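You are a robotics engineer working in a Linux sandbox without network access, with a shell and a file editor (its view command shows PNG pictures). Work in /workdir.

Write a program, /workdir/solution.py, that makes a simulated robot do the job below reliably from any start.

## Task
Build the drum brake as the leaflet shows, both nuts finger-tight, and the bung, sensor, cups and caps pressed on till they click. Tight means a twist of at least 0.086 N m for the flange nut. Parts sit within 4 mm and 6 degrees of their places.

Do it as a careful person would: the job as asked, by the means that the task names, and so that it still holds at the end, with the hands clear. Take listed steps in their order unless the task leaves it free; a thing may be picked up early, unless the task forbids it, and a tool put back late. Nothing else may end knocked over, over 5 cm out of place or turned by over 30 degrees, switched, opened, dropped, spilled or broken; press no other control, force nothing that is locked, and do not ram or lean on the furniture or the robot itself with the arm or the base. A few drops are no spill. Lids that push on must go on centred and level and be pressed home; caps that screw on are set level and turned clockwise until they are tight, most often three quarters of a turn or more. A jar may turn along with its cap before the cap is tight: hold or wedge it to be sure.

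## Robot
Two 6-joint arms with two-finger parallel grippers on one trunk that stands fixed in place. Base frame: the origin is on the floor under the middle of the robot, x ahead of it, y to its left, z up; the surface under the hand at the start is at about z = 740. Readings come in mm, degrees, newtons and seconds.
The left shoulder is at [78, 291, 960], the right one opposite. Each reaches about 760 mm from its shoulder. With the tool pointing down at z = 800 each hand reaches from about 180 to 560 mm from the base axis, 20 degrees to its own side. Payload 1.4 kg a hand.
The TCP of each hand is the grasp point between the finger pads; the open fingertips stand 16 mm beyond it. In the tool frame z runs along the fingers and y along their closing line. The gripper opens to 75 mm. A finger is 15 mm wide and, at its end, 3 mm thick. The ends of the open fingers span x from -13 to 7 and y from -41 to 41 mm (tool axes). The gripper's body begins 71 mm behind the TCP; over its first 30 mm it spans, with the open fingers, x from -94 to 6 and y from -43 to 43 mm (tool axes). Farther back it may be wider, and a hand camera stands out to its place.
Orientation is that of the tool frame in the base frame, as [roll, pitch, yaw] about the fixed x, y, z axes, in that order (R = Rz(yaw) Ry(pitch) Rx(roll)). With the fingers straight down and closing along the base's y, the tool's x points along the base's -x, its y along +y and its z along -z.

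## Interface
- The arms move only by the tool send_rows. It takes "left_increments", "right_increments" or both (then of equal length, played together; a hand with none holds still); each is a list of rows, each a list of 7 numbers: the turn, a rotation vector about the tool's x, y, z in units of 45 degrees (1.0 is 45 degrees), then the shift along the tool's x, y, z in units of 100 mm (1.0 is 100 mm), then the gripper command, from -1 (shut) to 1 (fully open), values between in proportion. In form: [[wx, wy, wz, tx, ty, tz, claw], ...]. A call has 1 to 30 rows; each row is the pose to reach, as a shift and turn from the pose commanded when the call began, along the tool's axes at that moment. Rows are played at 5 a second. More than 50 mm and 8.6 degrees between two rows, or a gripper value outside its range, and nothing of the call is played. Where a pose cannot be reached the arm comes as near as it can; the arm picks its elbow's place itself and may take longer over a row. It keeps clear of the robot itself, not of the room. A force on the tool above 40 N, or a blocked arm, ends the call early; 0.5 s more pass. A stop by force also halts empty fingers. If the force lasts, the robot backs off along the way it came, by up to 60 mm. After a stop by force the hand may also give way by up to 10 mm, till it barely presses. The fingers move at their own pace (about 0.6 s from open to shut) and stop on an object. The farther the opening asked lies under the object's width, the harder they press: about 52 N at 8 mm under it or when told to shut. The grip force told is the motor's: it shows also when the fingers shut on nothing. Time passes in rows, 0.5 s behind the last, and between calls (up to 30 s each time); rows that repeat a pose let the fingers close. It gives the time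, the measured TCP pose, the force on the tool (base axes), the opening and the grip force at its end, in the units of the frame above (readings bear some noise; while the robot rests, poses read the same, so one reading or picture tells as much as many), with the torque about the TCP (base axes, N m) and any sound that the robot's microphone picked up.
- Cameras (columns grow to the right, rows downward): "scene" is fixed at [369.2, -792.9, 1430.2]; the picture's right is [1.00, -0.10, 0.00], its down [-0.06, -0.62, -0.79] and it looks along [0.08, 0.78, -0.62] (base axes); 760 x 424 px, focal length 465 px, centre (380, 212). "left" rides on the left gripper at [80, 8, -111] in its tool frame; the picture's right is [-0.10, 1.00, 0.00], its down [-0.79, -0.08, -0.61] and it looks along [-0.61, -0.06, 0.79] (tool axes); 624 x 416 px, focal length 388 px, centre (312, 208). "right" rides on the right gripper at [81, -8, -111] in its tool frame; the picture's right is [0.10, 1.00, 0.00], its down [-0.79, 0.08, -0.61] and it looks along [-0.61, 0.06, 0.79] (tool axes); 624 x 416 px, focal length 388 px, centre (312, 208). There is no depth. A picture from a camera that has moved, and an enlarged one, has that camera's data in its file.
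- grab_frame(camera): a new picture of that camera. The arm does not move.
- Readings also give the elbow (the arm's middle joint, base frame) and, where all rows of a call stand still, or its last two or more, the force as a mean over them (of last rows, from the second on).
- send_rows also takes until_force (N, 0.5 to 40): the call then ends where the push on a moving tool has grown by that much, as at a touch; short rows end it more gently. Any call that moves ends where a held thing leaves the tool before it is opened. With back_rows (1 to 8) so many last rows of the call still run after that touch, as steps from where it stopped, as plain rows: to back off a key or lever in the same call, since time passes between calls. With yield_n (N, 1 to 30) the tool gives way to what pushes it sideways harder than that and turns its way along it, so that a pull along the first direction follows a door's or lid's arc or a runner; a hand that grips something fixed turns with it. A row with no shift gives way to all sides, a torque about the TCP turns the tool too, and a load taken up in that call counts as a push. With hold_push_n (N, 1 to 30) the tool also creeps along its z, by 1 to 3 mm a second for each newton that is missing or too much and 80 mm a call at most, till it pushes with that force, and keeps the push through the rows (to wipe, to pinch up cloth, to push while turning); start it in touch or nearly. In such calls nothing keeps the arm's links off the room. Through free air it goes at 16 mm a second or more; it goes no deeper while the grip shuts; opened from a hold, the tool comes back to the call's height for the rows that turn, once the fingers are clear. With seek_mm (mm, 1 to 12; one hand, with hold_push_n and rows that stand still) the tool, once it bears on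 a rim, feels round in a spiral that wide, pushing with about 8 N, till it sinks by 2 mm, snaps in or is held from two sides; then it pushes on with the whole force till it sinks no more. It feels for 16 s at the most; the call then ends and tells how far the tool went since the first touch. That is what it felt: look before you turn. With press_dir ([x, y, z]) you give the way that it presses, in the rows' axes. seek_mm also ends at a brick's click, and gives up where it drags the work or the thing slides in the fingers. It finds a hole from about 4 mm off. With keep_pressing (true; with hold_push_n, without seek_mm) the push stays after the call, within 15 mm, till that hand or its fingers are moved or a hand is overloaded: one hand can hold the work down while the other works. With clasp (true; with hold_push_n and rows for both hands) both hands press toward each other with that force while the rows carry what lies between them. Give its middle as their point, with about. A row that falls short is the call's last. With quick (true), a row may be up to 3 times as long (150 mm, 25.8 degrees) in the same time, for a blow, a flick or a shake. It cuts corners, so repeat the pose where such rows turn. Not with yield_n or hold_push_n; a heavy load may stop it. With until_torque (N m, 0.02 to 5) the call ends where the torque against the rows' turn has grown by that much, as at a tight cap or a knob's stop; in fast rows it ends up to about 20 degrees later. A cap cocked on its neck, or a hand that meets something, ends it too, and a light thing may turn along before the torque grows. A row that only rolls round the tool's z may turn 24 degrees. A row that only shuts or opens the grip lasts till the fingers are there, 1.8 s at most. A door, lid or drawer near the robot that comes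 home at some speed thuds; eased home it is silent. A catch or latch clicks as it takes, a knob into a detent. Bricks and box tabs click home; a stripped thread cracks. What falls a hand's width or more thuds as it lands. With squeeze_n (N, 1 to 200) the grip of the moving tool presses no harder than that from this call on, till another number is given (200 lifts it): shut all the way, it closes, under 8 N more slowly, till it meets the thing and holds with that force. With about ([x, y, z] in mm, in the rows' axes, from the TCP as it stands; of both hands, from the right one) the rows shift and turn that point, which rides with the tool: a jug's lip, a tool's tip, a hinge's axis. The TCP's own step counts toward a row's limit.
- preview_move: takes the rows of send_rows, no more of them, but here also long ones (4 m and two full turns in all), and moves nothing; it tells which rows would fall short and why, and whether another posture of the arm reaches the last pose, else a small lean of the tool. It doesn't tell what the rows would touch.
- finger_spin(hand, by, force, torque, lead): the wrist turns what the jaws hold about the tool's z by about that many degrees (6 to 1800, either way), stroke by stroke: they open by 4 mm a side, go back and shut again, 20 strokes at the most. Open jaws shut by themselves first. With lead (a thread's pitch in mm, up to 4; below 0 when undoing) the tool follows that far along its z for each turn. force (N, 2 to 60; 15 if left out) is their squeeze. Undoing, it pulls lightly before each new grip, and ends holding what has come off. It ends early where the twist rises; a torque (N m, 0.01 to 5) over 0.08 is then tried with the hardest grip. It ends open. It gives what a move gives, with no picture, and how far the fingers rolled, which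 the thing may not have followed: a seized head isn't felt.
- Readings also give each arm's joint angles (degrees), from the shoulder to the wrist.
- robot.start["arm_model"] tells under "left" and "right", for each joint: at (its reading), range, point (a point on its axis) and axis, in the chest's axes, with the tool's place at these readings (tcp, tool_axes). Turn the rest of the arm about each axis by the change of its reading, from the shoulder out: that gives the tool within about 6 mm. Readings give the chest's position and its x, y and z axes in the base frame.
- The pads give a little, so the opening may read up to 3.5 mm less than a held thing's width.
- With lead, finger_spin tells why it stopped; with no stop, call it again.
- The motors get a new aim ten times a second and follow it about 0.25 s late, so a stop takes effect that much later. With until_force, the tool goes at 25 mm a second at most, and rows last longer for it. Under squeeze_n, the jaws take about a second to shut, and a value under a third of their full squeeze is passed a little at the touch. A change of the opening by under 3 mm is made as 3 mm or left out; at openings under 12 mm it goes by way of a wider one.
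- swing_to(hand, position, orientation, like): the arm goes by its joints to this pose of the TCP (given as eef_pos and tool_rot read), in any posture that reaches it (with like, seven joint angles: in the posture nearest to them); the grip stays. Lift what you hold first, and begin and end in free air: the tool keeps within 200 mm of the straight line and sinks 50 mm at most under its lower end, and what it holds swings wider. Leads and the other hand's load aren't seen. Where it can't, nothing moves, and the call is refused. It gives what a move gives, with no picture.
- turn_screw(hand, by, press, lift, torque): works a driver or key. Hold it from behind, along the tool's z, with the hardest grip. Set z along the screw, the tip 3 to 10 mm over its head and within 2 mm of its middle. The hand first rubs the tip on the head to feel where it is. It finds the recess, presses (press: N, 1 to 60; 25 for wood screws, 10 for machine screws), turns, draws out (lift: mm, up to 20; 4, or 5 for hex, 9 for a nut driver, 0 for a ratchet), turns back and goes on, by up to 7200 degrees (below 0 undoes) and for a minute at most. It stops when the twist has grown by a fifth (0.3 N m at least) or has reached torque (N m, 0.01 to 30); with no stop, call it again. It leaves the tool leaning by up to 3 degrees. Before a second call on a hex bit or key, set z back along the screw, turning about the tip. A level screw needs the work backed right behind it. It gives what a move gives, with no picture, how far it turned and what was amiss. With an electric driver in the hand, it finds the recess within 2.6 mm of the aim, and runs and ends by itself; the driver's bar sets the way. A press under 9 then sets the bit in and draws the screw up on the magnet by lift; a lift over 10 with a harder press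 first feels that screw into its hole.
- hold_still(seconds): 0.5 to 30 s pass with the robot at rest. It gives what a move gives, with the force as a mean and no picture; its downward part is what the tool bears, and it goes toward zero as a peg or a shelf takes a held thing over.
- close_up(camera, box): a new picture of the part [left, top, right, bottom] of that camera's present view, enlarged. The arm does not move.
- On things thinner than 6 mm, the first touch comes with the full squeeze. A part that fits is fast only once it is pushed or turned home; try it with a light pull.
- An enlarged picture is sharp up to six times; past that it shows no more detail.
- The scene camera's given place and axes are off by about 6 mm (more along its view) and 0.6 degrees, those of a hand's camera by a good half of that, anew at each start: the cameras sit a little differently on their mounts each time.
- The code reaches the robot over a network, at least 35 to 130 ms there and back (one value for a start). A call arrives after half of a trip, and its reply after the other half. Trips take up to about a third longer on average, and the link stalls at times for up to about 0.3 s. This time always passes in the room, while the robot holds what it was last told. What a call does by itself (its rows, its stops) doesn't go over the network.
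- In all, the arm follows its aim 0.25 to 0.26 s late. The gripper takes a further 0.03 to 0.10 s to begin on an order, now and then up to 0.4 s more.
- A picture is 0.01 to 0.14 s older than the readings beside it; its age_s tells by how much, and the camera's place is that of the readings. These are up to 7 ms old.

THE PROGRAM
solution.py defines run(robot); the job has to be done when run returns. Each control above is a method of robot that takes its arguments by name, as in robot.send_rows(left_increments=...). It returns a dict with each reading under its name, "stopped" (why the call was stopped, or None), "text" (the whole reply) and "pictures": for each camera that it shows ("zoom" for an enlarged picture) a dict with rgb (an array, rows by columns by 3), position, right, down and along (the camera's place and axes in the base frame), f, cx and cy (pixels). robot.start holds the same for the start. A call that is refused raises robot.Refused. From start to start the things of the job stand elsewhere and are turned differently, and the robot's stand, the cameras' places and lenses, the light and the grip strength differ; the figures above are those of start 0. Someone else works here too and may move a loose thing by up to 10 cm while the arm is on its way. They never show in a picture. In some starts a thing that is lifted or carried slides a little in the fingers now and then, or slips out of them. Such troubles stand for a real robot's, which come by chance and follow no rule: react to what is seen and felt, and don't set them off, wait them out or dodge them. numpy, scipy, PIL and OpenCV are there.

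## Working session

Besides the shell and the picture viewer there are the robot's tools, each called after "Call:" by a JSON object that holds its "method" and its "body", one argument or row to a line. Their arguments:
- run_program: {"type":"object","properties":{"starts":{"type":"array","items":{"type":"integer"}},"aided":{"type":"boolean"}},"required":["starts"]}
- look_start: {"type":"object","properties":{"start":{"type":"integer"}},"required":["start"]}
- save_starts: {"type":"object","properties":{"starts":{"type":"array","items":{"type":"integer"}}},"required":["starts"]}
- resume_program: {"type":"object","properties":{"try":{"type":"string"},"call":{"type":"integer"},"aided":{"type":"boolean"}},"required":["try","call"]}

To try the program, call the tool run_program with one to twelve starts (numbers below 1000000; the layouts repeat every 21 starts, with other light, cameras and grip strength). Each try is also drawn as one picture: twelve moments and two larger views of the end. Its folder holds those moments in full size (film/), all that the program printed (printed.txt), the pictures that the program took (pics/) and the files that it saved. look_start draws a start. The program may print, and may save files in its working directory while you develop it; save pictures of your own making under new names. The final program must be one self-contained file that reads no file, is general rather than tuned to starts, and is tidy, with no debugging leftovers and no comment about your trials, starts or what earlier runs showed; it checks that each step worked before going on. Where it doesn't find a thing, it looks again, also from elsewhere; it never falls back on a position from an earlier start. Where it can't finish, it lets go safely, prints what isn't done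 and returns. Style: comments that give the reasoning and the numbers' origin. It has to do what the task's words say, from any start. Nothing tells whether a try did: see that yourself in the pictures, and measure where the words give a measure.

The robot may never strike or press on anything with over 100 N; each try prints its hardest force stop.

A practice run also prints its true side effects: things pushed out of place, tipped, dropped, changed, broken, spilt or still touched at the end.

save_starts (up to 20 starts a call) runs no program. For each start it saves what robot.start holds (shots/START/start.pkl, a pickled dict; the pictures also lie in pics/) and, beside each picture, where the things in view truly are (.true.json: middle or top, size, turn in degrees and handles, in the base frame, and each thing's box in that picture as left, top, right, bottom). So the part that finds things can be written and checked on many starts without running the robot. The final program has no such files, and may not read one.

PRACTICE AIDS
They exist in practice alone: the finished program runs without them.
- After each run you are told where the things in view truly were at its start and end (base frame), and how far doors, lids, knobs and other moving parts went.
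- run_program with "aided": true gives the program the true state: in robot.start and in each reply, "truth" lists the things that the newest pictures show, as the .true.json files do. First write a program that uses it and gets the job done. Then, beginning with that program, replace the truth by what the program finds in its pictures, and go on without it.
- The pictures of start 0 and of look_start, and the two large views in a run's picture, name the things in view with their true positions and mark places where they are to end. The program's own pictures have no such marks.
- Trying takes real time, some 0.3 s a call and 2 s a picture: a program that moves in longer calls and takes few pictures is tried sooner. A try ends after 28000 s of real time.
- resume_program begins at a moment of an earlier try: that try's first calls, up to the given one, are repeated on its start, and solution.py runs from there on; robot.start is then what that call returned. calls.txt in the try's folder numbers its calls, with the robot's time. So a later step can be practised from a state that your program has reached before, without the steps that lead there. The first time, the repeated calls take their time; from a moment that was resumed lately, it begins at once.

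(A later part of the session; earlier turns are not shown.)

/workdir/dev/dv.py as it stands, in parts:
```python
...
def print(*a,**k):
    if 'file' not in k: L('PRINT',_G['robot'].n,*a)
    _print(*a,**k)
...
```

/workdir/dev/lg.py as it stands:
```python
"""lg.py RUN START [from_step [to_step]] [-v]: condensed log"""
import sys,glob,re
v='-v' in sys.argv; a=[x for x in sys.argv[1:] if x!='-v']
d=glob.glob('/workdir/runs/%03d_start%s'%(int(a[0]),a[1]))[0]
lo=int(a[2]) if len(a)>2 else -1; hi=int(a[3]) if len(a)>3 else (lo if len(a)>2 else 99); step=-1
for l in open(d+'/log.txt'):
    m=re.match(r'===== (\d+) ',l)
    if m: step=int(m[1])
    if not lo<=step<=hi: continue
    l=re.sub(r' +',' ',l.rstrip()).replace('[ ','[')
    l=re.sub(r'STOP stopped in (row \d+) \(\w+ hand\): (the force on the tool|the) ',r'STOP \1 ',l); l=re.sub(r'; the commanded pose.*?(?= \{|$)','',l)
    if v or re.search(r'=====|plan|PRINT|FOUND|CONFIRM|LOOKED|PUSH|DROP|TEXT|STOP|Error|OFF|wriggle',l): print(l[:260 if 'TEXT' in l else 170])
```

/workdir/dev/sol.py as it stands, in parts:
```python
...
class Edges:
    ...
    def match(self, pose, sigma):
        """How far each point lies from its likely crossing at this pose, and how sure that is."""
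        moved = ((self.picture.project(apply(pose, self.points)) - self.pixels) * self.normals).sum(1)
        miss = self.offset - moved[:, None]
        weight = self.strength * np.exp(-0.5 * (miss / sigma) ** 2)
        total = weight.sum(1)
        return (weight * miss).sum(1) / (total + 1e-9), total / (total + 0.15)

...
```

View /workdir/v/a.png

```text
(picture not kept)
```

```bash
cd /workdir/dev; cat src/30_vision.py
```

```text
# ---------------------------------------------------------------- seeing a shape in a picture

class Picture:
    """One picture, for things given in its camera's frame. White is the table's colour as this camera shows it."""

    def __init__(self, data, white):
        self.rgb, self.white = np.asarray(data["rgb"]), white
        self.focal, self.centre = data["f"], np.array([data["cx"], data["cy"]]) - 0.5
        self.size = np.array(self.rgb.shape[1::-1])
        self.layers = {}

    def project(self, points):
        return points[..., :2] / np.maximum(points[..., 2:], 1.0) * self.focal + self.centre

    def rays(self, pixels):
        return np.insert((np.asarray(pixels, float) - self.centre) / self.focal, 2, 1.0, -1)

    def holds(self, pixels, margin=0):
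        return ((pixels > margin) & (pixels < self.size - 1 - margin)).all(-1)

    def layer(self, key, make):
        if key not in self.layers:
            self.layers[key] = make()
        return self.layers[key]

    def smooth(self, blur):
        return self.layer(("smooth", blur), lambda: cv2.GaussianBlur(self.rgb.astype(np.float32), (0, 0), blur))

    def slopes(self, blur):
        """The colours' relative change across the blur's width, to the right and downwards."""
        return self.layer(("slopes", blur), lambda: [
            cv2.Sobel(np.log(self.smooth(blur) + 25), -1, *way, scale=blur / 4) for way in ((1, 0), (0, 1))])

    def likeness(self, paint):
        """How much each pixel looks like a paint, from 0 to 1. Shadows change the brightness far more than the hue."""
        def make():
            wanted = np.log(np.add(COLOURS[paint], 8) / np.add(COLOURS["table"], 8))
            miss = self.layer("log", lambda: np.log((self.smooth(0.7) + 8) / (self.white + 8))) - wanted
            bright = miss.mean(2)
            hue = norm(miss - bright[..., None]) / TOLERANCES.get(paint, 0.025 + 0.27 * norm(wanted - wanted.mean()))
            return np.exp(-0.5 * (hue ** 2 + (bright / (2 if paint == "metal" else 0.45)) ** 2)).astype(np.float32)
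        return self.layer(paint, make)

    def covered(self, shape):
        """The pixels that a shape covers."""
        mask = np.zeros(self.rgb.shape[:2], np.uint8)
        for triangle in np.clip(self.project(shape.triangles), -9000, 9000).round().astype(np.int32):
            cv2.fillConvexPoly(mask, triangle, 1)
        return mask


def sample(layer, pixels):
    """A layer's values at rows of pixels."""
    return cv2.remap(layer, pixels.astype(np.float32), None, cv2.INTER_LINEAR, borderMode=cv2.BORDER_REPLICATE)


def first_hit(picture, solid, pixels, ground):
    """Depth and paint of the nearest face behind each pixel; the ground's paint where there is none."""
    tri = solid.triangles
    keep = ((np.cross(tri[:, 1] - tri[:, 0], tri[:, 2] - tri[:, 0]) * tri[:, 0]).sum(1) < -1e-6) & (tri[..., 2].min(1) > 5)
    tri, paints = tri[keep], solid.paints[keep]
    corner = picture.project(tri)
    low, high = corner.min(1), corner.max(1)
    # Pair each triangle with the pixels in its range of columns, then weed the pairs out.
    order = np.argsort(pixels[:, 0])
    first, last = (np.searchsorted(pixels[order, 0], side[:, 0]) for side in (low, high))
    face = np.repeat(np.arange(len(tri)), last - first)
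    point = order[np.arange(len(face)) + np.repeat(last - np.cumsum(last - first), last - first)]
    keep = (pixels[point, 1] >= low[face, 1]) & (pixels[point, 1] <= high[face, 1])
    face, point = face[keep], point[keep]
    away = corner[face] - pixels[point, None]
    b, c = np.roll(away, -1, 1), np.roll(away, -2, 1)
    share = b[..., 0] * c[..., 1] - b[..., 1] * c[..., 0]
    share /= share.sum(1, keepdims=True) - 1e-12
    keep = (share > -1e-6).all(1)
    face, point = face[keep], point[keep]
    found = 1 / (share[keep] / tri[face, :, 2]).sum(1)
    order = np.argsort(-found)
    depth, paint = np.full(len(pixels), 1e6), np.full(len(pixels), PAINTS.index(ground))
    depth[point[order]], paint[point[order]] = found[order], paints[face[order]]
    return depth, paint


class Edges:
    """Points along the edges of a shape that a picture should show, with the colour step expected across each."""

    def __init__(self, picture, shape, pose, others=None, most=500, ground="table"):
        seen = shape.at(pose)
        facing = (seen.normals * seen.lines[:, :1]).sum(-1)
        ends = picture.project(seen.lines)
        length = norm(ends[:, 1] - ends[:, 0])
        length *= (facing[:, 0] * facing[:, 1] <= 0) & (seen.lines[..., 2].min(1) > 20) & picture.holds(ends, -100).any(1)
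        total = np.cumsum(length)
        self.gap = max(2.0, total[-1] / most)
        marks = np.arange(self.gap / 2, total[-1], self.gap)
        line = np.searchsorted(total, marks)
        along = seen.lines[line, 1] - seen.lines[line, 0]
        points = seen.lines[line, 1] - ((total[line] - marks) / length[line])[:, None] * along
        pixels = picture.project(points)
        normals = unit(ends[line, 1] - ends[line, 0])[:, ::-1] * (1, -1)
        depth, paint = (a.reshape(3, -1) for a in first_hit(
            picture, seen if others is None else seen + others,
            np.concatenate([pixels - 1.2 * normals, pixels + 1.2 * normals, pixels]), ground))
        keep = picture.holds(pixels, 3) & (depth[2] > points[:, 2] - 0.4)
        if shape.paints[0] != PAINTS.index("finger"):
            keep &= (paint[:2] != PAINTS.index("finger")).all(0)
        self.picture, self.pixels, self.normals = picture, pixels[keep], normals[keep]
        self.points, self.tangents = apply(inv(pose), points[keep]), unit(along[keep]) @ pose[:3, :3]
        self.paints = paint[:2, keep].T
        # The colours that tell are its own and the ground's.
        own = np.isin(self.paints, shape.paints) & (np.abs(depth[:2] - points[:, 2]) < 4).T[keep]
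        self.telling = own | (self.paints == PAINTS.index(ground))
        colours = np.log(PALETTE[self.paints] + 20)
        step = colours[:, 1] - colours[:, 0]
        self.steps = unit(step) * ((norm(step) > 0.6) & (self.paints != PAINTS.index("metal")).all(1))[:, None]

    def __len__(self):
        return len(self.points)

    def search(self, reach, blur):
        """The best few edge crossings within reach of each point: their offsets (pixels) and strengths (0 to 1)."""
        strides = np.arange(-int(reach / blur) - 2, int(reach / blur) + 3) * blur
        grid = self.pixels[:, None] + strides[:, None] * self.normals[:, None]
        along = self.normals[:, None, ::-1] * (1.5 * blur, -1.5 * blur)
        colour = sum(sample(self.picture.smooth(blur), grid + k * along) for k in (-1, 0, 1)) / 3
        slope = (colour[:, 2:] - colour[:, :-2]) / (colour[:, 1:-1] + 25)
        score = np.where(self.steps.any(1)[:, None], (slope * self.steps[:, None]).sum(-1), norm(slope))
        before, here, after = score[:, :-2], score[:, 1:-1], score[:, 2:]
        offset = strides[2:-2] + blur * np.clip((before - after) / (2 * (before - 2 * here + after) - 1e-9), -0.5, 0.5)
        # Grain gives slopes of about 0.02, the weakest true edges 0.05, most of them 0.2 and more.
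        strength = np.where((here > before) & (here >= after) & (here > 0.02), here ** 2 / (here ** 2 + 0.1 ** 2), 0)
        best = np.argsort(-strength, 1)[:, :5]
        self.offset, self.strength = (np.take_along_axis(a, best, 1) for a in (offset, strength))

    def slope(self, pose):
        """How the points move across their edges, in pixels, with a twist of the pose."""
        points = apply(pose, self.points)
        pull = np.c_[self.normals, -(self.normals * points[:, :2]).sum(1) / points[:, 2]] * self.picture.focal / points[:, 2:]
        pull = pull @ pose[:3, :3]
        return np.c_[pull, np.cross(self.points, pull) * np.pi / 180]

    def match(self, pose, sigma):
        """How far each point lies from its likely crossing at this pose, and how sure that is."""
        moved = ((self.picture.project(apply(pose, self.points)) - self.pixels) * self.normals).sum(1)
        miss = self.offset - moved[:, None]
        weight = self.strength * np.exp(-0.5 * (miss / sigma) ** 2)
        total = weight.sum(1)
        return (weight * miss).sum(1) / (total + 1e-9), total / (total + 0.15)

    def alignment(self):
        """From -1 to 1, how well the picture's slopes run across the edges, however faint they are."""
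        right, down = (sample(layer, self.pixels[None])[0] for layer in self.picture.slopes(1.0))
        x, y = self.normals.T[..., None]
        across, along = norm(right * x + down * y) ** 2, norm(right * y - down * x) ** 2
        return ((across - along) / (across + along + 0.03 ** 2)).mean()

    def agreement(self, picture, poses, blur, count, hidden=None):
        """For each of many poses, how well so many of the points meet the edges and colours that they should."""
        chosen = np.linspace(0, len(self), min(count, len(self)), endpoint=False).astype(int)
        turned = poses[:, :3, :3].transpose(0, 2, 1).astype(np.float32)
        points = self.points[chosen].astype(np.float32) @ turned + poses[:, None, :3, 3].astype(np.float32)
        pixels = picture.project(points)
        ways = unit(picture.project(points + self.tangents[chosen].astype(np.float32) @ turned) - pixels)
        right, down = (sample(layer, pixels) for layer in picture.slopes(blur))
        across, along = right * ways[..., 1:] - down * ways[..., :1], right * ways[..., :1] + down * ways[..., 1:]
        steps = self.steps[chosen]
        score = np.where(steps.any(1), (across * steps).sum(-1), norm(across)) - 0.7 * norm(along)
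        score = np.maximum(score / (np.abs(score) + 0.12), -0.2)
        for side, sign in enumerate((-2.0, 2.0)):
            paints, telling = self.paints[chosen, side], self.telling[chosen, side]
            for paint in set(paints[telling]):
                some = telling & (paints == paint)
                beside = pixels[:, some] + ways[:, some, ::-1] * (sign, -sign)
                score[:, some] += 0.5 * (sample(picture.likeness(PAINTS[paint]), beside) - 0.5)
        seen = picture.holds(pixels, 2)
        if hidden is not None:
            seen &= sample(hidden, pixels) == 0
        return (score * seen).sum(1) / np.maximum(seen.sum(1), 0.8 * len(chosen))


@dataclass
class Fit:
    pose: np.ndarray
    information: np.ndarray   # about a twist of the pose, from this picture alone
    quality: float            # the share of the edges that were found
    length: float             # of the edges in view, in pixels


# Fixed draws from a normal distribution, to try out the poses that an estimate leaves open.
DRAWS = np.random.default_rng(0).standard_normal((1500, 6))


def fit_shape(picture, shape, pose, cov, others=None, ground="table"):
    """Fits a shape's edges to a picture, starting from a pose with a covariance. None if it is out of sight."""
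    prior, stiffness = pose, np.linalg.inv(cov)
    edges = Edges(picture, shape, pose, others, ground=ground)
    if len(edges) < 12:
        return None
    slope = edges.slope(pose)
    doubt = np.sqrt((slope @ cov * slope).sum(1).mean())
    # Where neighbouring edges could be mistaken for each other, first try many poses, in ever finer rounds.
    best, root, scale = np.zeros((1, 6)), np.linalg.cholesky(cov), 1.4
    while doubt * scale > 2:
        tries = best[np.arange(len(DRAWS)) % len(best)] + scale * DRAWS
        blur = float(np.clip(np.round(doubt * scale / 6), 1, 4))
        score = edges.agreement(picture, prior @ from_twists(tries @ root.T), blur, 70) - 0.004 * (tries ** 2).sum(1)
        best, scale = tries[np.argsort(-score)[:6]], scale / 3
        pose = prior @ from_twist(root @ best[0])
    for reach in (5, 3):
        if reach == 3 or pose is not prior:
            edges = Edges(picture, shape, pose, others, ground=ground)
        if len(edges) < 12:
            return None
        edges.search(1.5 * reach, 1.0)
        for sigma in np.geomspace(reach / 2, 0.9, 5):
            (miss, weight), slope = edges.match(pose, sigma), edges.slope(pose)
            # Points that lie closer than 16 pixels share their errors.
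            weight = weight * min(edges.gap / 16, 1) / sigma ** 2
            information = slope.T @ (slope * weight[:, None])
            pose = pose @ from_twist(np.linalg.solve(
                information + stiffness, slope.T @ (weight * miss) - stiffness @ to_twist(inv(prior) @ pose)))
    return Fit(pose, information, edges.match(pose, 1.0)[1].mean(), len(edges) * edges.gap)


@lru_cache(maxsize=None)
def outline_from(kind, way, ground):
    """A kind's edges as they show from a direction in its own frame."""
    along = -unit(np.array(way, float))
    right = unit(np.cross(along, (0.6, 0.8, 0.01)))
    pose = shift(z=400)
    pose[:3, :3] = right, np.cross(along, right), along
    blank = Picture(dict(rgb=np.zeros((416, 624, 0)), f=600.0, cx=312, cy=208), None)
    return Edges(blank, kind.shape, pose, None, 200, ground)


def propose(picture, camera, kind, rest, ground, wanted, hidden, most, spot=None):
    """The likeliest poses of a part that rests like so on some level, with a spot of it over the wanted pixels."""
    spot = apply(rest, (0, 0, kind.shape.corners[:, 2].mean()) if spot is None else spot)
    size = norm((apply(rest, kind.shape.corners) - spot)[:, :2]).max()
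    pixel = (camera[2, 3] - spot[2]) / picture.focal
    # The steps shift its edges by no more than the blur's width.
    blur = 3 if kind is DISH else 2 if size > 20 else 1
    stride = blur + 1
    period = 360 if lean(rest) % 180 > 1 else 360 / kind.symmetry if kind.symmetry else 1
    yaws = np.linspace(0, period, int(np.ceil(np.radians(period) * size / pixel / (2 * stride))), endpoint=False)
    # Only the places where its colour shows best are tried.
    colour = picture.likeness(kind.paint) * (1 - picture.likeness("table")) * (hidden == 0)
    colour = cv2.blur(colour, (int(14 / pixel) | 1,) * 2) * wanted
    if kind.paint == "metal" and ground == "table":   # next to no colour at all, so the open table around it has to tell
        around = cv2.blur(np.maximum(picture.likeness("table"), hidden * 0.6), (int(50 / pixel) | 1,) * 2)
        colour *= around > 0.35
    colour = colour[::stride, ::stride]
    pixels = np.argwhere(colour > 0.03)[np.argsort(-colour[colour > 0.03])][:120000 // len(yaws), ::-1] * stride
    rays = picture.rays(pixels) @ camera[:3, :3].T
    places = camera[:3, 3] + rays * (spot[2] - camera[2, 3]) / rays[:, 2:]
    if not len(places):
        return []
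    turned = np.array([turn(z=yaw) @ shift(*-spot[:2]) @ rest for yaw in yaws])
    place, yaw = np.divmod(np.arange(len(places) * len(yaws)), len(yaws))
    # A few points weed out most poses; the rest get more.
    for count, share in ((10, 0.05), (60, 1.0)):
        poses = turned[yaw]
        poses[:, :2, 3] += places[place, :2]
        ways = np.round(2.5 * unit(((camera[:3, 3] - poses[:, :3, 3])[:, None] @ poses[:, :3, :3])[:, 0])).astype(int)
        keys, score = ways @ (100, 10, 1), np.zeros(len(poses))
        for key in np.unique(keys):
            group = np.flatnonzero(keys == key)
            edges = outline_from(kind, tuple(ways[group[0]]), ground)
            for some in np.array_split(group, len(group) * count // 50000 + 1):
                score[some] = edges.agreement(picture, inv(camera) @ poses[some], blur, count, hidden)
        best = np.argsort(-score)[:int(len(score) * share) + 300]
        place, yaw, poses, score = place[best], yaw[best], poses[best], score[best]
    found = []
    while len(score) and len(found) < most and score[0] > 0.15:
        found.append(poses[0].copy())
        apart = norm(places[place, :2] - places[place[0], :2]) > min(size, 15)
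        place, poses, score = place[apart], poses[apart], score[apart]
    return found
```

```bash
cd /workdir/dev; cat rp.py; echo ----; cat replay.py; echo ----; cat ck.py; nproc; free -g
```

```text
"""replay helpers"""
from sol import *
import pickle,glob,u,time
np.set_printoptions(suppress=True,precision=2,linewidth=200)
def records(run,start):
    out=[]
    with open(glob.glob('/workdir/runs/%03d_start%d/rec.pkl'%(run,start))[0],'rb') as f:
        while True:
            try: out.append(pickle.load(f))
            except Exception: break
    return out
def dec(r):
    r=dict(r)
    if r.get('pictures'): r['pictures']={k:dict(p,rgb=cv2.imdecode(np.frombuffer(p['rgb'],np.uint8),1)) for k,p in r['pictures'].items()}
    return r
def draw(pic,shape,pose,others=None,img=None,col=(255,0,255),scale=1,gamma=.7,most=400):
    if img is None:
        img=(255*(pic.rgb/255.)**gamma).astype(np.uint8)
        if scale!=1: img=cv2.resize(img,None,fx=scale,fy=scale,interpolation=cv2.INTER_CUBIC)
    e=Edges(pic,shape,pose,others,most)
    for x,y in np.round((e.pixels+.5)*scale-.5).astype(int): img[y,x]=col
    return img
K={k.name:k for k in STEPS+[TRAY,PLATE]}
def measures(run,start,kind=None):
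    R=records(run,start)
    for m in pickle.load(open('/tmp/meas_%d_%d.pkl'%(run,start),'rb')):
        if kind and m['kind']!=kind: continue
        m['pic']=Picture(next(iter(dec(R[m['i']][2])['pictures'].values())),m['white'])
        m['hand']=hand_shape(round(m['width'],1)).at(inv(m['mount']))
        m['around']=m['hand']+sum(K[n].shape.plain().at(p) for n,p in m['others'] if norm(p[:3,3]-m['pose'][:3,3])<170) if m['others'] and any(norm(p[:3,3]-m['pose'][:3,3])<170 for n,p in m['others']) else m['hand']
        yield m
----
"""replay.py RUN START: re-executes a run's own solution on its recorded replies; saves every measure to /tmp/meas_RUN_START.pkl"""
import sys,os,glob,pickle,types,tempfile,numpy as np
from rp import records,dec
run,start=int(sys.argv[1]),int(sys.argv[2]); R=records(run,start); d=glob.glob('/workdir/runs/%03d_start%d'%(run,start))[0]
os.chdir(tempfile.mkdtemp())
class Done(BaseException): pass
class Rb:
    start=dec(R[0][2]); i=0
    class Refused(Exception): pass
    def __getattr__(s,name):
        def call(**k):
            s.i+=1
            if s.i>=len(R): raise Done
            assert R[s.i][0]==name,(s.i,name,R[s.i][0]); return dec(R[s.i][2])
        return call
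m=types.ModuleType('solution'); sys.modules['solution']=m
exec(compile(open(d+'/solution.py').read(),'s','exec'),m.__dict__)
out=[]; rb=Rb(); f=m.Scene.measure
def g(s,arm,pic,thing,*a,**k):
    before=m.inv(arm.camera)@thing.place; slope=thing.slope()-m.carry(m.inv(thing.place)@arm.tool)@arm.slope(); cov=slope@s.belief.cov@slope.T
    q=f(s,arm,pic,thing,*a,**k)
    out.append(dict(n=m._G['robot'].n,i=rb.i,kind=thing.kind.name,before=before,cov=cov,pose=m.inv(arm.camera)@thing.place,camera=arm.camera,white=arm.white,mount=arm.mount,width=arm.width,q=q,held=bool(thing.holder),
       others=[(t.kind.name,m.inv(arm.camera)@t.place) for t in s.things if t is not thing]))
    return q
m.Scene.measure=g
try: m.run(rb)
except Done: pass
pickle.dump(out,open('/tmp/meas_%d_%d.pkl'%(run,start),'wb')); print(len(out),'measures')
----
"""loads a checkpoint with the current sol.py"""
import sys,glob,pickle,sol
from rp import *
sys.modules['solution']=sol
_K={k.name:k for k in STEPS+[TRAY,PLATE,DISH]}
class U(pickle.Unpickler):
    def persistent_load(s,i): return None if i=='R' else getattr(sol,i[1:]) if i[0]=='C' else _K[i[1:]]
def cks(run,start): return sorted(glob.glob('/workdir/runs/%03d_start%d/ck_*.pkl'%(run,start)),key=lambda f:int(f.split('_')[-1][:-4]))
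def load(run,start,step):
    for f in cks(run,start):
        job,s=U(open(f,'rb')).load()
        if s==step: return job
ALL=[(k,s) for k in STEPS for s in k.seats]
2
               total        used        free      shared  buff/cache   available
Mem:               3           0           3           0           0           3
Swap:              0           0           0
```

```bash
cd /workdir/dev; cat > pq.py <<'E'
import glob,re,sys,numpy as np
Q=[]
for d in sorted(sum((glob.glob('/workdir/runs/%03d_start*'%int(r)) for r in sys.argv[1:]),[])):
    step=''; n=0
    for l in open(d+'/log.txt'):
        m=re.match(r'===== (\d+) (.*)',l)
        if m: step=m[1]+' '+m[2]
        m=re.match(r'(\d+) ',l)
        if m: n=int(m[1])
        m=re.match(r' +see backing pl q([\d.]+)(.*)',l)
        if m:
            q=float(m[1]); Q.append(q)
            if 0<q<0.56: print(d[-11:],step[:14],n+1,q,re.sub(' +',' ',m[2]))
print(len(Q),np.percentile(Q,[1,2,5,10,25,50,75]))
E
python3 pq.py 30 31 35 | grep -v "start16 10" | head -90
```

```text
/030_start0 3 wheel cylind 146 0.53  moved [ 5.8 -3.7 2.7 -0.3 -1.5 -0.0]
/030_start0 3 wheel cylind 148 0.49  moved [ 4.8 -2.2 2.3 -0.2 -1.2 0.0]
/030_start0 3 wheel cylind 151 0.44  moved [ 2.7 -0.4 0.7 -0.1 -0.6 -0.2]
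/030_start0 3 wheel cylind 156 0.47  moved [ 2.5 0.2 0.8 -0.1 -0.6 -0.1]
/030_start0 3 wheel cylind 159 0.08 
/030_start0 8 flange nut 332 0.48  moved [-2.2 2.7 -1.8 0.2 0.5 0.3]
/030_start0 9 hold-down sp 547 0.48  moved [ 0.8 -3.6 0.2 -0.3 -0.0 -0.5]
/030_start0 10 hold-down s 594 0.36 
/030_start0 10 hold-down s 601 0.19 
/030_start0 11 spring cup 612 0.47  moved [ 0.7 0.5 1.8 0.1 -0.2 -0.0]
/030_start0 11 spring cup 642 0.51  moved [ 0.8 1.3 1.2 0.1 -0.1 0.2]
/030_start0 13 pawl 684 0.51  moved [ 0.2 1.8 -1.2 0.1 0.1 0.2]
/030_start0 14 handbrake l 721 0.54  moved [-0.5 1.5 -1.0 -0.1 0.2 0.2]
/030_start0 15 strut 767 0.38 
/030_start0 16 red spring 814 0.5  moved [-0.8 0.4 -0.7 0.1 0.2 0.0]
/030_start0 16 red spring 817 0.54  moved [-0.2 0.2 -0.9 0.0 0.1 0.0]
/030_start5 8 flange nut 343 0.55 
/030_start5 8 flange nut 348 0.55 
/030_start5 8 flange nut 352 0.54  moved [-0.5 1.0 -0.5 0.1 0.1 0.1]
/030_start5 8 flange nut 352 0.54 
/030_start5 8 flange nut 408 0.55  moved [-1.7 1.1 -1.5 0.4 0.3 -0.2]
/030_start5 9 hold-down sp 532 0.46  moved [-0.8 1.0 -1.1 0.0 0.1 0.2]
/030_start5 11 spring cup 598 0.48  moved [ 1.1 0.4 1.4 0.4 -0.1 -0.3]
/030_start5 14 handbrake l 688 0.53  moved [-0.7 1.6 -2.3 0.2 0.2 0.1]
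/030_start9 9 hold-down sp 522 0.43  moved [ 0.8 -1.5 0.4 -0.0 -0.1 -0.3]
/030_start9 11 spring cup 587 0.42  moved [ 1.8 2.1 3.0 0.3 -0.4 0.1]
/031_start1 9 hold-down sp 419 0.49  moved [-0.3 -1.3 -1.3 -0.1 0.2 -0.1]
/031_start1 11 spring cup 487 0.44  moved [ 1.5 1.3 1.1 0.2 -0.3 0.0]
031_start10 0 sensor 75 0.51  moved [-2.6 -1.5 -4.2 -0.1 0.3 0.0]
031_start10 9 hold-down sp 423 0.53  moved [-0.7 -2.4 -2.0 -0.2 0.2 -0.2]
031_start10 16 red spring 660 0.49  moved [-0.9 0.3 -0.7 -0.0 0.2 0.1]
031_start10 16 red spring 679 0.44  moved [ 1.5 0.5 1.1 -0.0 -0.2 0.2]
031_start10 19 pivot cap 753 0.55  moved [ 0.3 -0.9 -1.1 -0.1 0.0 -0.1]
031_start17 8 flange nut 371 0.55  moved [-0.6 0.8 -1.0 0.1 0.1 0.0]
031_start17 8 flange nut 377 0.53  moved [ 0.3 1.8 -0.5 0.1 0.1 0.2]
031_start17 9 hold-down sp 556 0.5  moved [-2.7 -2.2 -3.0 -0.4 0.6 -0.1]
031_start17 10 hold-down s 617 0.17 
031_start17 11 spring cup 631 0.48  moved [ 0.6 0.4 0.7 0.2 -0.1 -0.2]
031_start17 15 strut 760 0.55  moved [ 3.9 -0.4 5.4 -0.3 -0.9 -0.1]
/031_start2 5 trailing sho 216 0.51  moved [ 5.5 1.7 2.5 0.4 -0.7 -0.4]
/031_start3  20 0.54  moved [-6.3 1.1 -1.8 -0.0 0.2 0.2]
/031_start3 3 wheel cylind 146 0.17 
/031_start3 3 wheel cylind 157 0.04 
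/031_start4 8 flange nut 366 0.55  moved [ 0.5 1.3 -0.0 0.0 -0.0 0.1]
/031_start4 8 flange nut 368 0.55 
/031_start4 8 flange nut 371 0.54  moved [ 0.1 0.9 -0.8 0.0 0.0 0.1]
/031_start4 8 flange nut 373 0.54 
/031_start4 9 hold-down sp 549 0.41  moved [ 0.6 -2.3 -0.7 -0.3 -0.0 -0.2]
/031_start4 10 hold-down s 591 0.32 
/031_start4 10 hold-down s 593 0.53  moved [ 2.9 1.6 -0.5 0.3 -0.6 0.5]
/031_start4 10 hold-down s 596 0.54  moved [ 0.1 1.1 0.2 0.3 -0.1 0.1]
/031_start4 10 hold-down s 605 0.51  moved [ 1.6 4.0 6.2 0.8 -0.5 0.2]
/031_start4 10 hold-down s 612 0.3 
/031_start4 10 hold-down s 650 0.45  moved [ 8.6 6.9 6.6 1.6 -1.5 -0.2]
/031_start4 10 hold-down s 652 0.27 
/031_start4 10 hold-down s 655 0.45  moved [ 6.7 2.3 6.8 0.7 -1.7 0.6]
/031_start4 11 spring cup 681 0.49  moved [ 2.0 0.9 3.1 0.2 -0.5 -0.0]
/031_start4 17 blue spring 906 0.55  moved [-2.6 0.0 -4.0 -0.2 0.5 0.3]
/035_start1 9 hold-down sp 426 0.47  moved [ 1.1 -2.0 -0.5 -0.1 -0.0 -0.4]
/035_start1 11 spring cup 497 0.47  moved [ 1.2 0.8 1.3 0.2 -0.3 -0.0]
/035_start1 18 pivot cap 780 0.45  moved [ 1.4 1.9 1.5 0.2 -0.4 0.2]
/035_start1 19 pivot cap 819 0.5  moved [ 0.6 -0.1 1.2 -0.1 -0.2 -0.0]
035_start13 9 hold-down sp 397 0.49  moved [-0.6 -2.0 0.0 -0.2 0.2 -0.2]
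035_start13 11 spring cup 461 0.43 
035_start13 18 pivot cap 713 0.52  moved [-3.8 0.2 -1.8 0.1 0.7 -0.1]
035_start14 8 flange nut 341 0.55 
035_start14 9 hold-down sp 524 0.53  moved [-1.1 -0.7 -0.9 -0.1 0.2 -0.1]
035_start14 11 spring cup 586 0.51  moved [ 0.6 -0.6 1.1 -0.1 -0.2 -0.1]
035_start16 9 hold-down sp 513 0.46  moved [-1.0 -0.2 -1.5 0.1 0.2 -0.1]
035_start18  86 0.55  moved [-2.0 -0.3 -1.2 -0.1 0.1 0.2]
035_start18 8 flange nut 343 0.49  moved [-8.0 12.1 -6.1 1.8 1.4 0.2]
035_start18 8 flange nut 362 0.55 
035_start18 9 hold-down sp 462 0.35 
035_start18 9 hold-down sp 464 0.55  moved [-1.0 2.2 -1.0 0.2 0.2 0.2]
035_start18 13 pawl 597 0.46  moved [-0.1 1.4 -1.4 0.5 0.0 -0.0]
035_start18 14 handbrake l 657 0.54  moved [-2.4 1.9 -0.7 0.1 0.2 0.4]
035_start18 16 red spring 763 0.55  moved [ 2.5 3.0 0.9 0.2 -0.3 0.3]
035_start18 19 pivot cap 865 0.44  moved [-1.0 0.9 -0.5 0.1 0.2 0.1]
035_start19 8 flange nut 311 0.55 
035_start19 11 spring cup 566 0.43  moved [ 1.5 -0.5 1.3 -0.1 -0.3 0.0]
035_start19 14 handbrake l 661 0.33 
035_start19 14 handbrake l 666 0.47  moved [ 0.9 -0.8 0.7 -0.2 -0.2 -0.0]
035_start19 14 handbrake l 681 0.45  moved [ 5.8 -1.3 2.1 -0.3 -1.1 0.3]
035_start19 17 blue spring 779 0.51  moved [ 0.6 -1.2 0.2 -0.1 -0.1 -0.1]
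035_start19 18 pivot cap 825 0.55  moved [ 0.2 2.2 -0.4 0.2 0.1 0.2]
/035_start2 11 spring cup 497 0.5  moved [ 0.4 -0.8 -0.0 -0.2 -0.1 0.0]
/035_start2 14 handbrake l 676 0.54  moved [-1.5 -1.4 -1.8 -0.1 0.3 -0.2]
/035_start3  20 0.52  moved [-6.7 1.3 -1.9 -0.0 0.2 0.3]
/035_start3 9 hold-down sp 468 0.48  moved [ 0.3 -4.3 -1.3 -0.4 0.1 -0.5]
/035_start3 14 handbrake l 630 0.3 
```

```bash
cd /workdir/dev; cat > pq2.py <<'E'
import glob,re,sys,numpy as np,collections
Q=collections.defaultdict(list)
for d in sorted(sum((glob.glob('/workdir/runs/%03d_start*'%int(r)) for r in sys.argv[1:]),[])):
    step=''; n=0
    for l in open(d+'/log.txt'):
        m=re.match(r'===== (\d+) (.*)',l)
        if m: step=m[1]+' '+m[2]
        m=re.match(r'(\d+) ',l)
        if m: n=int(m[1])
        m=re.match(r' +see (.*?) q([\d.]+)(.*)',l)
        if m:
            q=float(m[2]); Q[m[1]].append(q)
            if 0<q<0.53 and m[1]!='backing pl': print(d[-11:],step[:10],n+1,m[1],q,re.sub(' +',' ',m[3]))
for k,v in Q.items(): print(k,len(v),np.percentile(v,[1,5,25,50,75]).round(2))
E
python3 pq2.py 30 31 35 | grep -v "start16 10" | tail -70
```

```text
/030_start0 10 hold-do 601 hold-down  0.23 
/030_start0 19 pivot c 914 pivot cap 0.52 
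/030_start5 11 spring  608 spring cup 0.41  moved [-1.5 -1.7 0.2 -0.2 0.0 -0.1]
/030_start5 16 red spr 771 red spring 0.51 
/030_start5 16 red spr 773 red spring 0.52 
/030_start5 16 red spr 776 red spring 0.47 
/030_start5 16 red spr 778 red spring 0.5 
/030_start5 16 red spr 781 red spring 0.44 
/030_start5 16 red spr 783 red spring 0.47 
/030_start5 16 red spr 783 red spring 0.46 
/030_start5 18 pivot c 843 pivot cap 0.51 
/030_start5 19 pivot c 866 pivot cap 0.46 
/030_start9 5 trailing 172 trailing s 0.14 
/030_start9 5 trailing 188 trailing s 0.51  moved [ 0.3 1.7 1.2 -0.2 -0.2 0.2]
/030_start9 5 trailing 190 trailing s 0.46  moved [-0.4 1.2 0.3 0.1 0.1 0.3]
/030_start9 5 trailing 195 trailing s 0.36 
/030_start9 5 trailing 197 trailing s 0.48  moved [ 5.7 1.1 0.4 -0.1 1.0 7.9]
/030_start9 18 pivot c 875 pivot cap 0.51 
/030_start9 18 pivot c 879 pivot cap 0.45 
/031_start1 4 leading  173 leading sh 0.48 
/031_start1 4 leading  175 leading sh 0.44 
/031_start1 12 spring  518 spring cup 0.36 
/031_start1 12 spring  524 spring cup 0.14 
/031_start1 12 spring  526 spring cup 0.11 
/031_start3 3 wheel cy 157 wheel cyli 0.45  moved [15.9 -6.3 12.8 2.1 -1.6 1.0]
/031_start3 3 wheel cy 159 wheel cyli 0.11 
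/031_start3 3 wheel cy 161 wheel cyli 0.09 
/031_start4 10 hold-do 615 hold-down  0.52  moved [27.3 7.2 -2.4 10.9 18.2 3.5]
/031_start4 11 spring  670 spring cup 0.51  moved [ 1.4 0.5 0.9 0.0 -0.1 0.1]
/031_start4 19 pivot c 993 pivot cap 0.5 
/035_start1 18 pivot c 805 pivot cap 0.48 
035_start13 18 pivot c 721 pivot cap 0.48 
035_start13 19 pivot c 728 pivot cap 0.28 
035_start14 15 strut 716 strut 0.47  moved [-4.0 7.4 -1.0 0.1 0.2 -2.8]
035_start14 15 strut 742 pawl 0.52 
035_start18 8 flange n 335 flange nut 0.26 
035_start18 9 hold-dow 450 hold-down  0.07 
035_start18 18 pivot c 838 pivot cap 0.52 
035_start19 11 spring  577 spring cup 0.46  moved [-1.7 -1.4 -0.1 -0.1 0.1 -0.1]
035_start19 18 pivot c 841 pivot cap 0.51 
035_start19 19 pivot c 876 pivot cap 0.5 
/035_start2 14 handbra 678 trailing s 0.47  moved [-0.7 1.7 -0.5 0.4 -0.0 0.3]
/035_start3 10 hold-do 522 hold-down  0.52 
/035_start3 14 handbra 656 handbrake  0.08 
backing pl 2785 [0.   0.47 0.63 0.69 0.74]
sensor 178 [0.57 0.63 0.69 0.71 0.74]
bung 144 [0.56 0.61 0.72 0.76 0.79]
anchor blo 161 [0.6  0.64 0.76 0.8  0.81]
wheel cyli 178 [0.37 0.7  0.73 0.75 0.77]
leading sh 460 [0.6  0.66 0.74 0.77 0.79]
trailing s 474 [0.5  0.64 0.69 0.73 0.77]
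cover plat 152 [0.56 0.69 0.72 0.75 0.79]
flange nut 600 [0.63 0.66 0.69 0.72 0.73]
hold-down  428 [0.54 0.61 0.69 0.72 0.75]
spring cup 295 [0.41 0.67 0.72 0.74 0.77]
pawl 240 [0.   0.62 0.69 0.73 0.75]
handbrake  288 [0.6  0.65 0.7  0.73 0.77]
strut 127 [0.68 0.7  0.74 0.76 0.78]
red spring 206 [0.47 0.54 0.61 0.71 0.79]
blue sprin 152 [0.59 0.62 0.65 0.72 0.77]
pivot cap 245 [0.47 0.53 0.65 0.7  0.74]
tray 2 [0.74 0.74 0.74 0.75 0.76]
```

```bash
cd /workdir/dev; python3 lg.py 35 2 14 14 -v | cut -c1-130 | sed -n '28,100p'
```

```text
 see handbrake q0.66 moved [-1.1 0.6 0.3 0.3 -0.2 0.1]
620 glide r by [-2.6 1.2 -15.6] miss [-0.4 -3.0 -1.6] 0.1 f[0.3 -1.2 0.6] w25.9 {'until_force': 9.0}
621 glide r by [0.4 2.4 0.9] miss [1.4 -0.1 -0.6] 0.3 f[-2.3 -2.5 0.0] w25.9
622 send r [380.4 125.3 763.6] r19 tw-0.01 f[-0.4 -0.4 2.1] w4.7
623 glide r by [0.0 0.0 40.0] miss [-1.6 -0.4 -6.4] 0.3 f[0.7 0.1 -1.9] w4.7 {'until_force': 20.0}
 see handbrake q0.72 moved [0.2 -0.4 1.6 0.4 1.0 0.8]
625 travel r by [174.3 -137.8 38.9] miss [-1.8 -0.2 1.6] 0.4 f[0.8 0.5 1.4] w4.7
 see backing pl q0.69 moved [-1.1 0.7 -1.3 -0.1 0.1 0.1]
 see trailing s q0.80
 see handbrake q0.78
 OFF [-0.9 -1.1 31.2 0.6 -0.3 0.2]
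627 glide r by [0.9 1.3 -14.8] miss [2.2 -0.6 -1.0] 0.3 f[-2.7 -2.1 -0.7] w4.7
 see backing pl q0.76 moved [1.3 -0.7 -0.4 -0.1 -0.1 -0.3]
 see trailing s q0.74
 see handbrake q0.70
 OFF [1.1 0.2 16.0 0.3 0.3 0.3]
629 wriggle r by [-1.3 -0.2 -8.4] miss [3.3 2.0 5.3] 0.8 f[1.0 0.2 6.4] w4.7
 see backing pl q0.73 moved [0.7 -1.4 -0.5 -0.1 0.0 -0.2]
 see trailing s q0.73
 see handbrake q0.71
 OFF [3.2 3.3 13.1 0.1 -0.9 0.0]
631 glide r by [-2.8 -3.4 13.2] miss [-2.5 -1.0 -8.6] 0.6 f[1.6 0.5 -0.9] w4.7
632 glide r by [2.5 1.0 -1.4] miss [-1.5 -1.4 0.3] 0.3 f[2.4 0.7 -0.1] w4.7
 see backing pl q0.74 moved [-0.3 -0.3 -0.9 -0.0 0.1 0.0]
 see trailing s q0.73
 see handbrake q0.71
 OFF [-1.4 -1.1 17.9 -0.2 0.1 -0.0]
634 wriggle r by [1.3 1.1 -10.4] miss [2.6 1.0 5.7] 0.8 f[1.0 0.2 3.9] w4.7
 see backing pl q0.78
 see trailing s q0.66
 see handbrake q0.70
 OFF [2.8 1.4 13.4 0.2 -0.6 -0.2]
636 glide r by [-2.6 -1.3 13.0] miss [0.1 0.5 -4.6] 0.4 f[0.7 0.0 -1.5] w4.7
637 glide r by [0.1 -0.4 -5.4] miss [-1.5 -1.3 0.6] 0.4 f[1.6 1.3 0.1] w4.7
 see backing pl q0.79
 see trailing s q0.71
 see handbrake q0.70
 OFF [-2.0 -1.3 17.1 -0.4 0.7 0.2]
639 wriggle r by [1.7 1.1 -9.4] miss [2.7 1.8 4.2] 0.9 f[0.3 1.1 6.1] w4.7
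 see backing pl q0.79 moved [-0.4 -0.3 -1.7 -0.1 0.1 0.0]
 see trailing s q0.70
 see handbrake q0.70
 OFF [3.4 2.2 13.3 0.7 -0.9 0.1]
641 glide r by [-3.1 -2.1 13.1] miss [-3.0 -1.6 -7.9] 0.8 f[0.6 1.3 -1.2] w4.7
642 glide r by [3.0 1.6 -2.1] miss [-0.2 0.2 4.5] 0.1 f[-2.2 -0.9 0.1] w4.7
 see backing pl q0.74
 see trailing s q0.75
 see handbrake q0.70
 OFF [-0.5 0.2 20.6 0.1 0.1 0.1]
644 wriggle r by [0.5 -0.2 -13.1] miss [3.1 2.1 4.8] 0.7 f[-3.8 -1.4 6.2] w4.7
 see backing pl q0.68 moved [-0.4 -0.8 -1.1 -0.1 0.1 -0.0]
 see trailing s q0.71
 see handbrake q0.71
 OFF [3.7 2.7 13.2 0.5 -0.7 -0.2]
646 glide r by [-3.4 -2.6 13.1] miss [-2.1 -1.3 -9.7] 0.5 f[3.2 1.1 -0.9] w4.7
647 glide r by [2.1 1.3 -0.3] miss [0.5 0.2 4.2] 0.2 f[-3.1 -3.3 -0.8] w4.7
 see backing pl q0.76 moved [0.5 0.3 0.7 0.0 -0.1 0.0]
 see trailing s q0.74
 see handbrake q0.71
 OFF [0.1 0.0 19.9 -0.0 0.0 -0.2]
649 wriggle r by [-0.1 -0.1 -12.4] miss [2.1 0.8 5.4] 0.6 f[-0.1 0.4 5.7] w4.7
 see backing pl q0.77
 see trailing s q0.69
 see handbrake q0.71
 OFF [2.2 1.0 13.3 0.2 -0.6 -0.2]
651 glide r by [-2.0 -1.0 13.1] miss [-2.6 -1.8 -9.2] 0.6 f[-0.6 0.2 -0.1] w4.7
652 glide r by [2.6 1.8 -0.8] miss [0.8 0.4 5.5] 0.2 f[-3.5 -1.9 -0.5] w4.7
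 see backing pl q0.72 moved [0.5 0.8 0.8 0.1 -0.1 0.0]
 see trailing s q0.75
 see handbrake q0.71
 OFF [0.6 -0.2 21.1 -0.0 -0.2 0.1]
654 wriggle r by [-0.6 0.2 -13.6] miss [2.4 2.8 5.2] 0.8 f[-2.8 -1.8 5.7] w4.7
 see backing pl q0.80
```

```bash
cd /workdir/dev; python3 lg.py 35 3 8 8 -v | cut -c1-130 | sed -n '22,75p'; python3 lg.py 35 14 7 7 -v | cut -c1-130 | sed -n '12,42p'
```

```text
plan flange nut [362.1 -6.1 740.1] -1 0 left cost 0.6 lean 8 w13 in 0 out 0 (array([7.7, -2.0, -14.4]), array([7.3, -3.3, -23.6]))
363 travel l by [6.5 -9.5 3.8] miss [-1.0 2.6 1.0] 0.8 f[-1.9 1.6 -0.3] w32.9
 see flange nut q0.69 moved [0.6 1.2 -0.5 0.1 -0.1 -0.0]
365 glide l by [3.1 -4.2 -35.3] miss [0.3 0.4 0.1] 0.3 f[-1.0 0.2 0.7] w32.9
 see flange nut q0.68
367 glide l by [-0.6 -0.2 -12.7] miss [0.1 0.4 0.7] 0.0 f[0.3 0.0 0.6] w32.9 {'until_force': 9.0}
368 glide l by [-0.0 -0.4 -1.0] miss [-0.3 0.6 -1.2] 0.2 f[1.3 -1.3 0.5] w32.9
369 glide l by [0.2 -0.4 0.5] miss [-0.1 -0.3 -0.4] 0.1 f[-0.3 0.8 -0.4] w32.9
370 send l [362.7 -6.1 763.9] r-10 tw0.02 f[-0.6 0.4 0.1] w11.9
371 glide l by [0.0 0.0 40.0] miss [-0.7 0.6 -3.1] 0.5 f[0.6 -0.8 -1.1] w11.9 {'until_force': 20.0}
 see flange nut q0.69
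373 travel l by [88.9 40.4 43.5] miss [-0.1 2.0 0.6] 0.8 f[-2.6 2.3 -0.2] w11.9
 see backing pl q0.74 moved [-0.4 -2.3 -0.2 -0.3 0.0 -0.1]
 see flange nut q0.71
 OFF [0.4 4.1 32.8 2.0 0.6 -1.6]
375 glide l by [-0.6 -3.3 -12.8] miss [-2.2 1.5 -2.5] 1.3 f[1.6 -1.2 0.2] w11.9
 see backing pl q0.57
 see flange nut q0.68
 OFF [-2.4 1.8 17.6 1.5 1.0 -0.8]
377 wriggle l by [2.4 -1.8 -6.6] miss [0.2 -0.3 2.0] 0.4 f[-2.3 1.1 0.1] w11.9
 see backing pl q0.56
 see flange nut q0.71
 OFF [-0.1 0.0 12.6 1.5 0.8 -0.7]
379 glide l by [0.1 -0.0 -4.1] miss [0.0 -0.2 0.8] 0.1 f[-1.4 -0.3 0.1] w11.9 {'until_force': 12}
380 wriggle l by [-0.1 0.2 -4.8] miss [-0.1 0.3 2.5] 0.2 f[-3.1 2.2 2.5] w11.9
 see backing pl q0.56
 see flange nut q0.69
 OFF [-0.0 0.1 7.4 1.6 0.7 -0.5]
 see backing pl q0.57
 see flange nut q0.70
 OFF [-0.1 0.3 7.6 1.8 0.8 -0.6]
383 send l [450.1 34.8 815.3] r-19 tw0.02 f[0.9 -0.2 0.3] w32.9
384 glide l by [0.0 0.0 45.0] miss [2.1 -1.6 -2.7] 0.3 f[2.4 -2.2 -0.2] w32.9
 see backing pl q0.60
 see flange nut q0.68
 OFF [0.0 0.2 7.9 1.6 0.4 -0.5]
386 travel l by [-1.7 2.5 -17.3] miss [-1.7 1.0 0.6] 0.8 f[-2.7 2.2 -0.4] w23.0
 see backing pl q0.68 moved [-0.5 1.8 -0.6 0.2 0.2 0.1]
 see flange nut q0.71
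 OFF [-0.0 0.3 8.1 1.3 0.5 -0.4]
388 glide l by [1.4 0.5 -20.8] miss [-1.4 0.3 1.0] 0.6 f[-0.1 -0.5 0.2] w23.0 {'until_force': 9.0}
389 send l [449.9 35.4 820.7] r72 tw-0.03 f[-2.3 2.4 1.3] w13.5
390 send l [451.9 37.2 819.9] r-97 tw0.03 f[2.6 -2.2 5.2] w13.2 {'quick': True, 'until_torque': 0.13}
391 send l [452.1 37.6 818.8] r-97 tw0.03 f[-1.5 0.8 0.2] w23.2
392 send l [455.2 31.9 823.3] r72 tw-0.04 f[4.6 -1.5 8.5] w23.2 {'quick': True}
393 send l [452.5 34.2 822.5] r72 tw-0.04 f[-1.7 2.3 7.2] w0.0
394 send l [456.8 34.4 822.7] r-98 tw-0.01 f[1.1 -3.0 11.2] w0.0 {'quick': True, 'until_torque': 0.13}
395 send l [461.1 30.2 822.9] r-98 tw0.03 f[1.4 -3.7 10.4] w22.7
396 send l [433.3 47.2 819.7] r71 tw-0.02 f[1.8 1.6 6.0] w22.7 {'quick': True}
 see backing pl q0.62 moved [-0.0 -2.5 -0.4 -0.3 0.0 -0.1]
 see flange nut q0.70 moved [-0.0 -0.3 -0.1 -0.3 0.3 15.1]
 OFF [-0.1 0.2 6.7 1.1 0.5 26.0]
398 send l [444.0 43.1 817.8] r71 tw-0.01 f[-3.3 2.0 1.5] w0.0
399 send l [456.1 47.7 815.8] r0 tw0.01 f[-0.2 0.9 -0.8] w0.0 STOP row 7 torque grew by the amount asked {'quick': True, 'until_to
230 glide l by [-0.0 -0.1 0.9] miss [0.1 -0.3 -0.0] 0.0 f[2.3 -1.4 -1.5] w33.4
231 glide l by [-0.1 0.1 0.5] miss [0.1 -0.1 -0.5] 0.0 f[1.6 -1.5 -0.6] w33.4
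232 send l [394.5 -71.4 763.5] r20 tw-0.00 f[0.6 0.7 -0.6] w12.0
233 glide l by [0.0 0.0 40.0] miss [-0.1 -0.3 -0.1] 0.3 f[1.1 -0.3 -0.7] w12.0 {'until_force': 20.0}
 see flange nut q0.66 moved [0.8 -0.4 0.4 0.1 -0.3 0.0]
235 travel l by [71.4 128.4 41.4] miss [-0.5 0.0 -0.3] 0.4 f[1.0 -0.4 -0.5] w12.0
 see backing pl q0.70 moved [-1.9 -3.1 -1.0 -0.3 0.2 -0.3]
 see flange nut q0.77
 OFF [1.1 2.5 32.6 0.4 -0.3 0.7]
237 glide l by [-1.1 -2.6 -12.5] miss [0.9 -1.0 1.8] 0.4 f[0.3 0.7 1.5] w12.0
 see backing pl q0.64 moved [0.6 1.0 0.1 0.1 -0.1 0.1]
 see flange nut q0.73
 OFF [0.4 -1.8 21.9 -0.0 -0.6 0.0]
239 wriggle l by [-0.4 1.8 -10.9] miss [-2.0 0.3 1.9] 0.1 f[-2.5 1.5 4.4] w12.0
 see backing pl q0.60 moved [-0.4 0.7 -1.1 0.1 0.1 0.1]
 see flange nut q0.73
 OFF [-1.6 -0.3 13.8 -0.2 -0.9 -0.0]
241 glide l by [1.6 0.3 -5.3] miss [-1.4 0.3 4.3] 0.0 f[0.1 -1.0 14.0] w12.0 {'until_force': 12}
242 wriggle l by [1.4 -0.3 -8.3] miss [-1.5 0.2 5.7] 0.3 f[-2.0 -0.6 24.4] w12.0
 see backing pl q0.59 moved [-0.5 0.9 -3.1 0.2 0.2 0.0]
 see flange nut q0.68
 OFF [-1.2 -0.4 13.2 -0.5 -1.0 0.1]
244 wriggle l by [1.2 0.4 -8.7] miss [0.9 -1.8 3.2] 0.6 f[-2.9 2.1 2.6] w12.0 STOP row 7 passed its limit at 40 N (the readings ar
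 see backing pl q0.60 moved [0.1 -0.3 2.6 0.0 -0.1 -0.0]
 see flange nut q0.66
 OFF [0.7 -1.4 5.6 -1.1 -1.2 0.0]
 see backing pl q0.62
 see flange nut q0.66
 OFF [0.6 -1.1 6.0 -1.2 -1.4 0.1]
247 send l [466.7 54.8 816.3] r-27 tw0.01 f[-2.0 1.7 0.2] w33.0
248 glide l by [0.0 0.0 45.0] miss [-0.9 0.8 -3.3] 0.5 f[-0.1 -0.4 -0.5] w33.0
```

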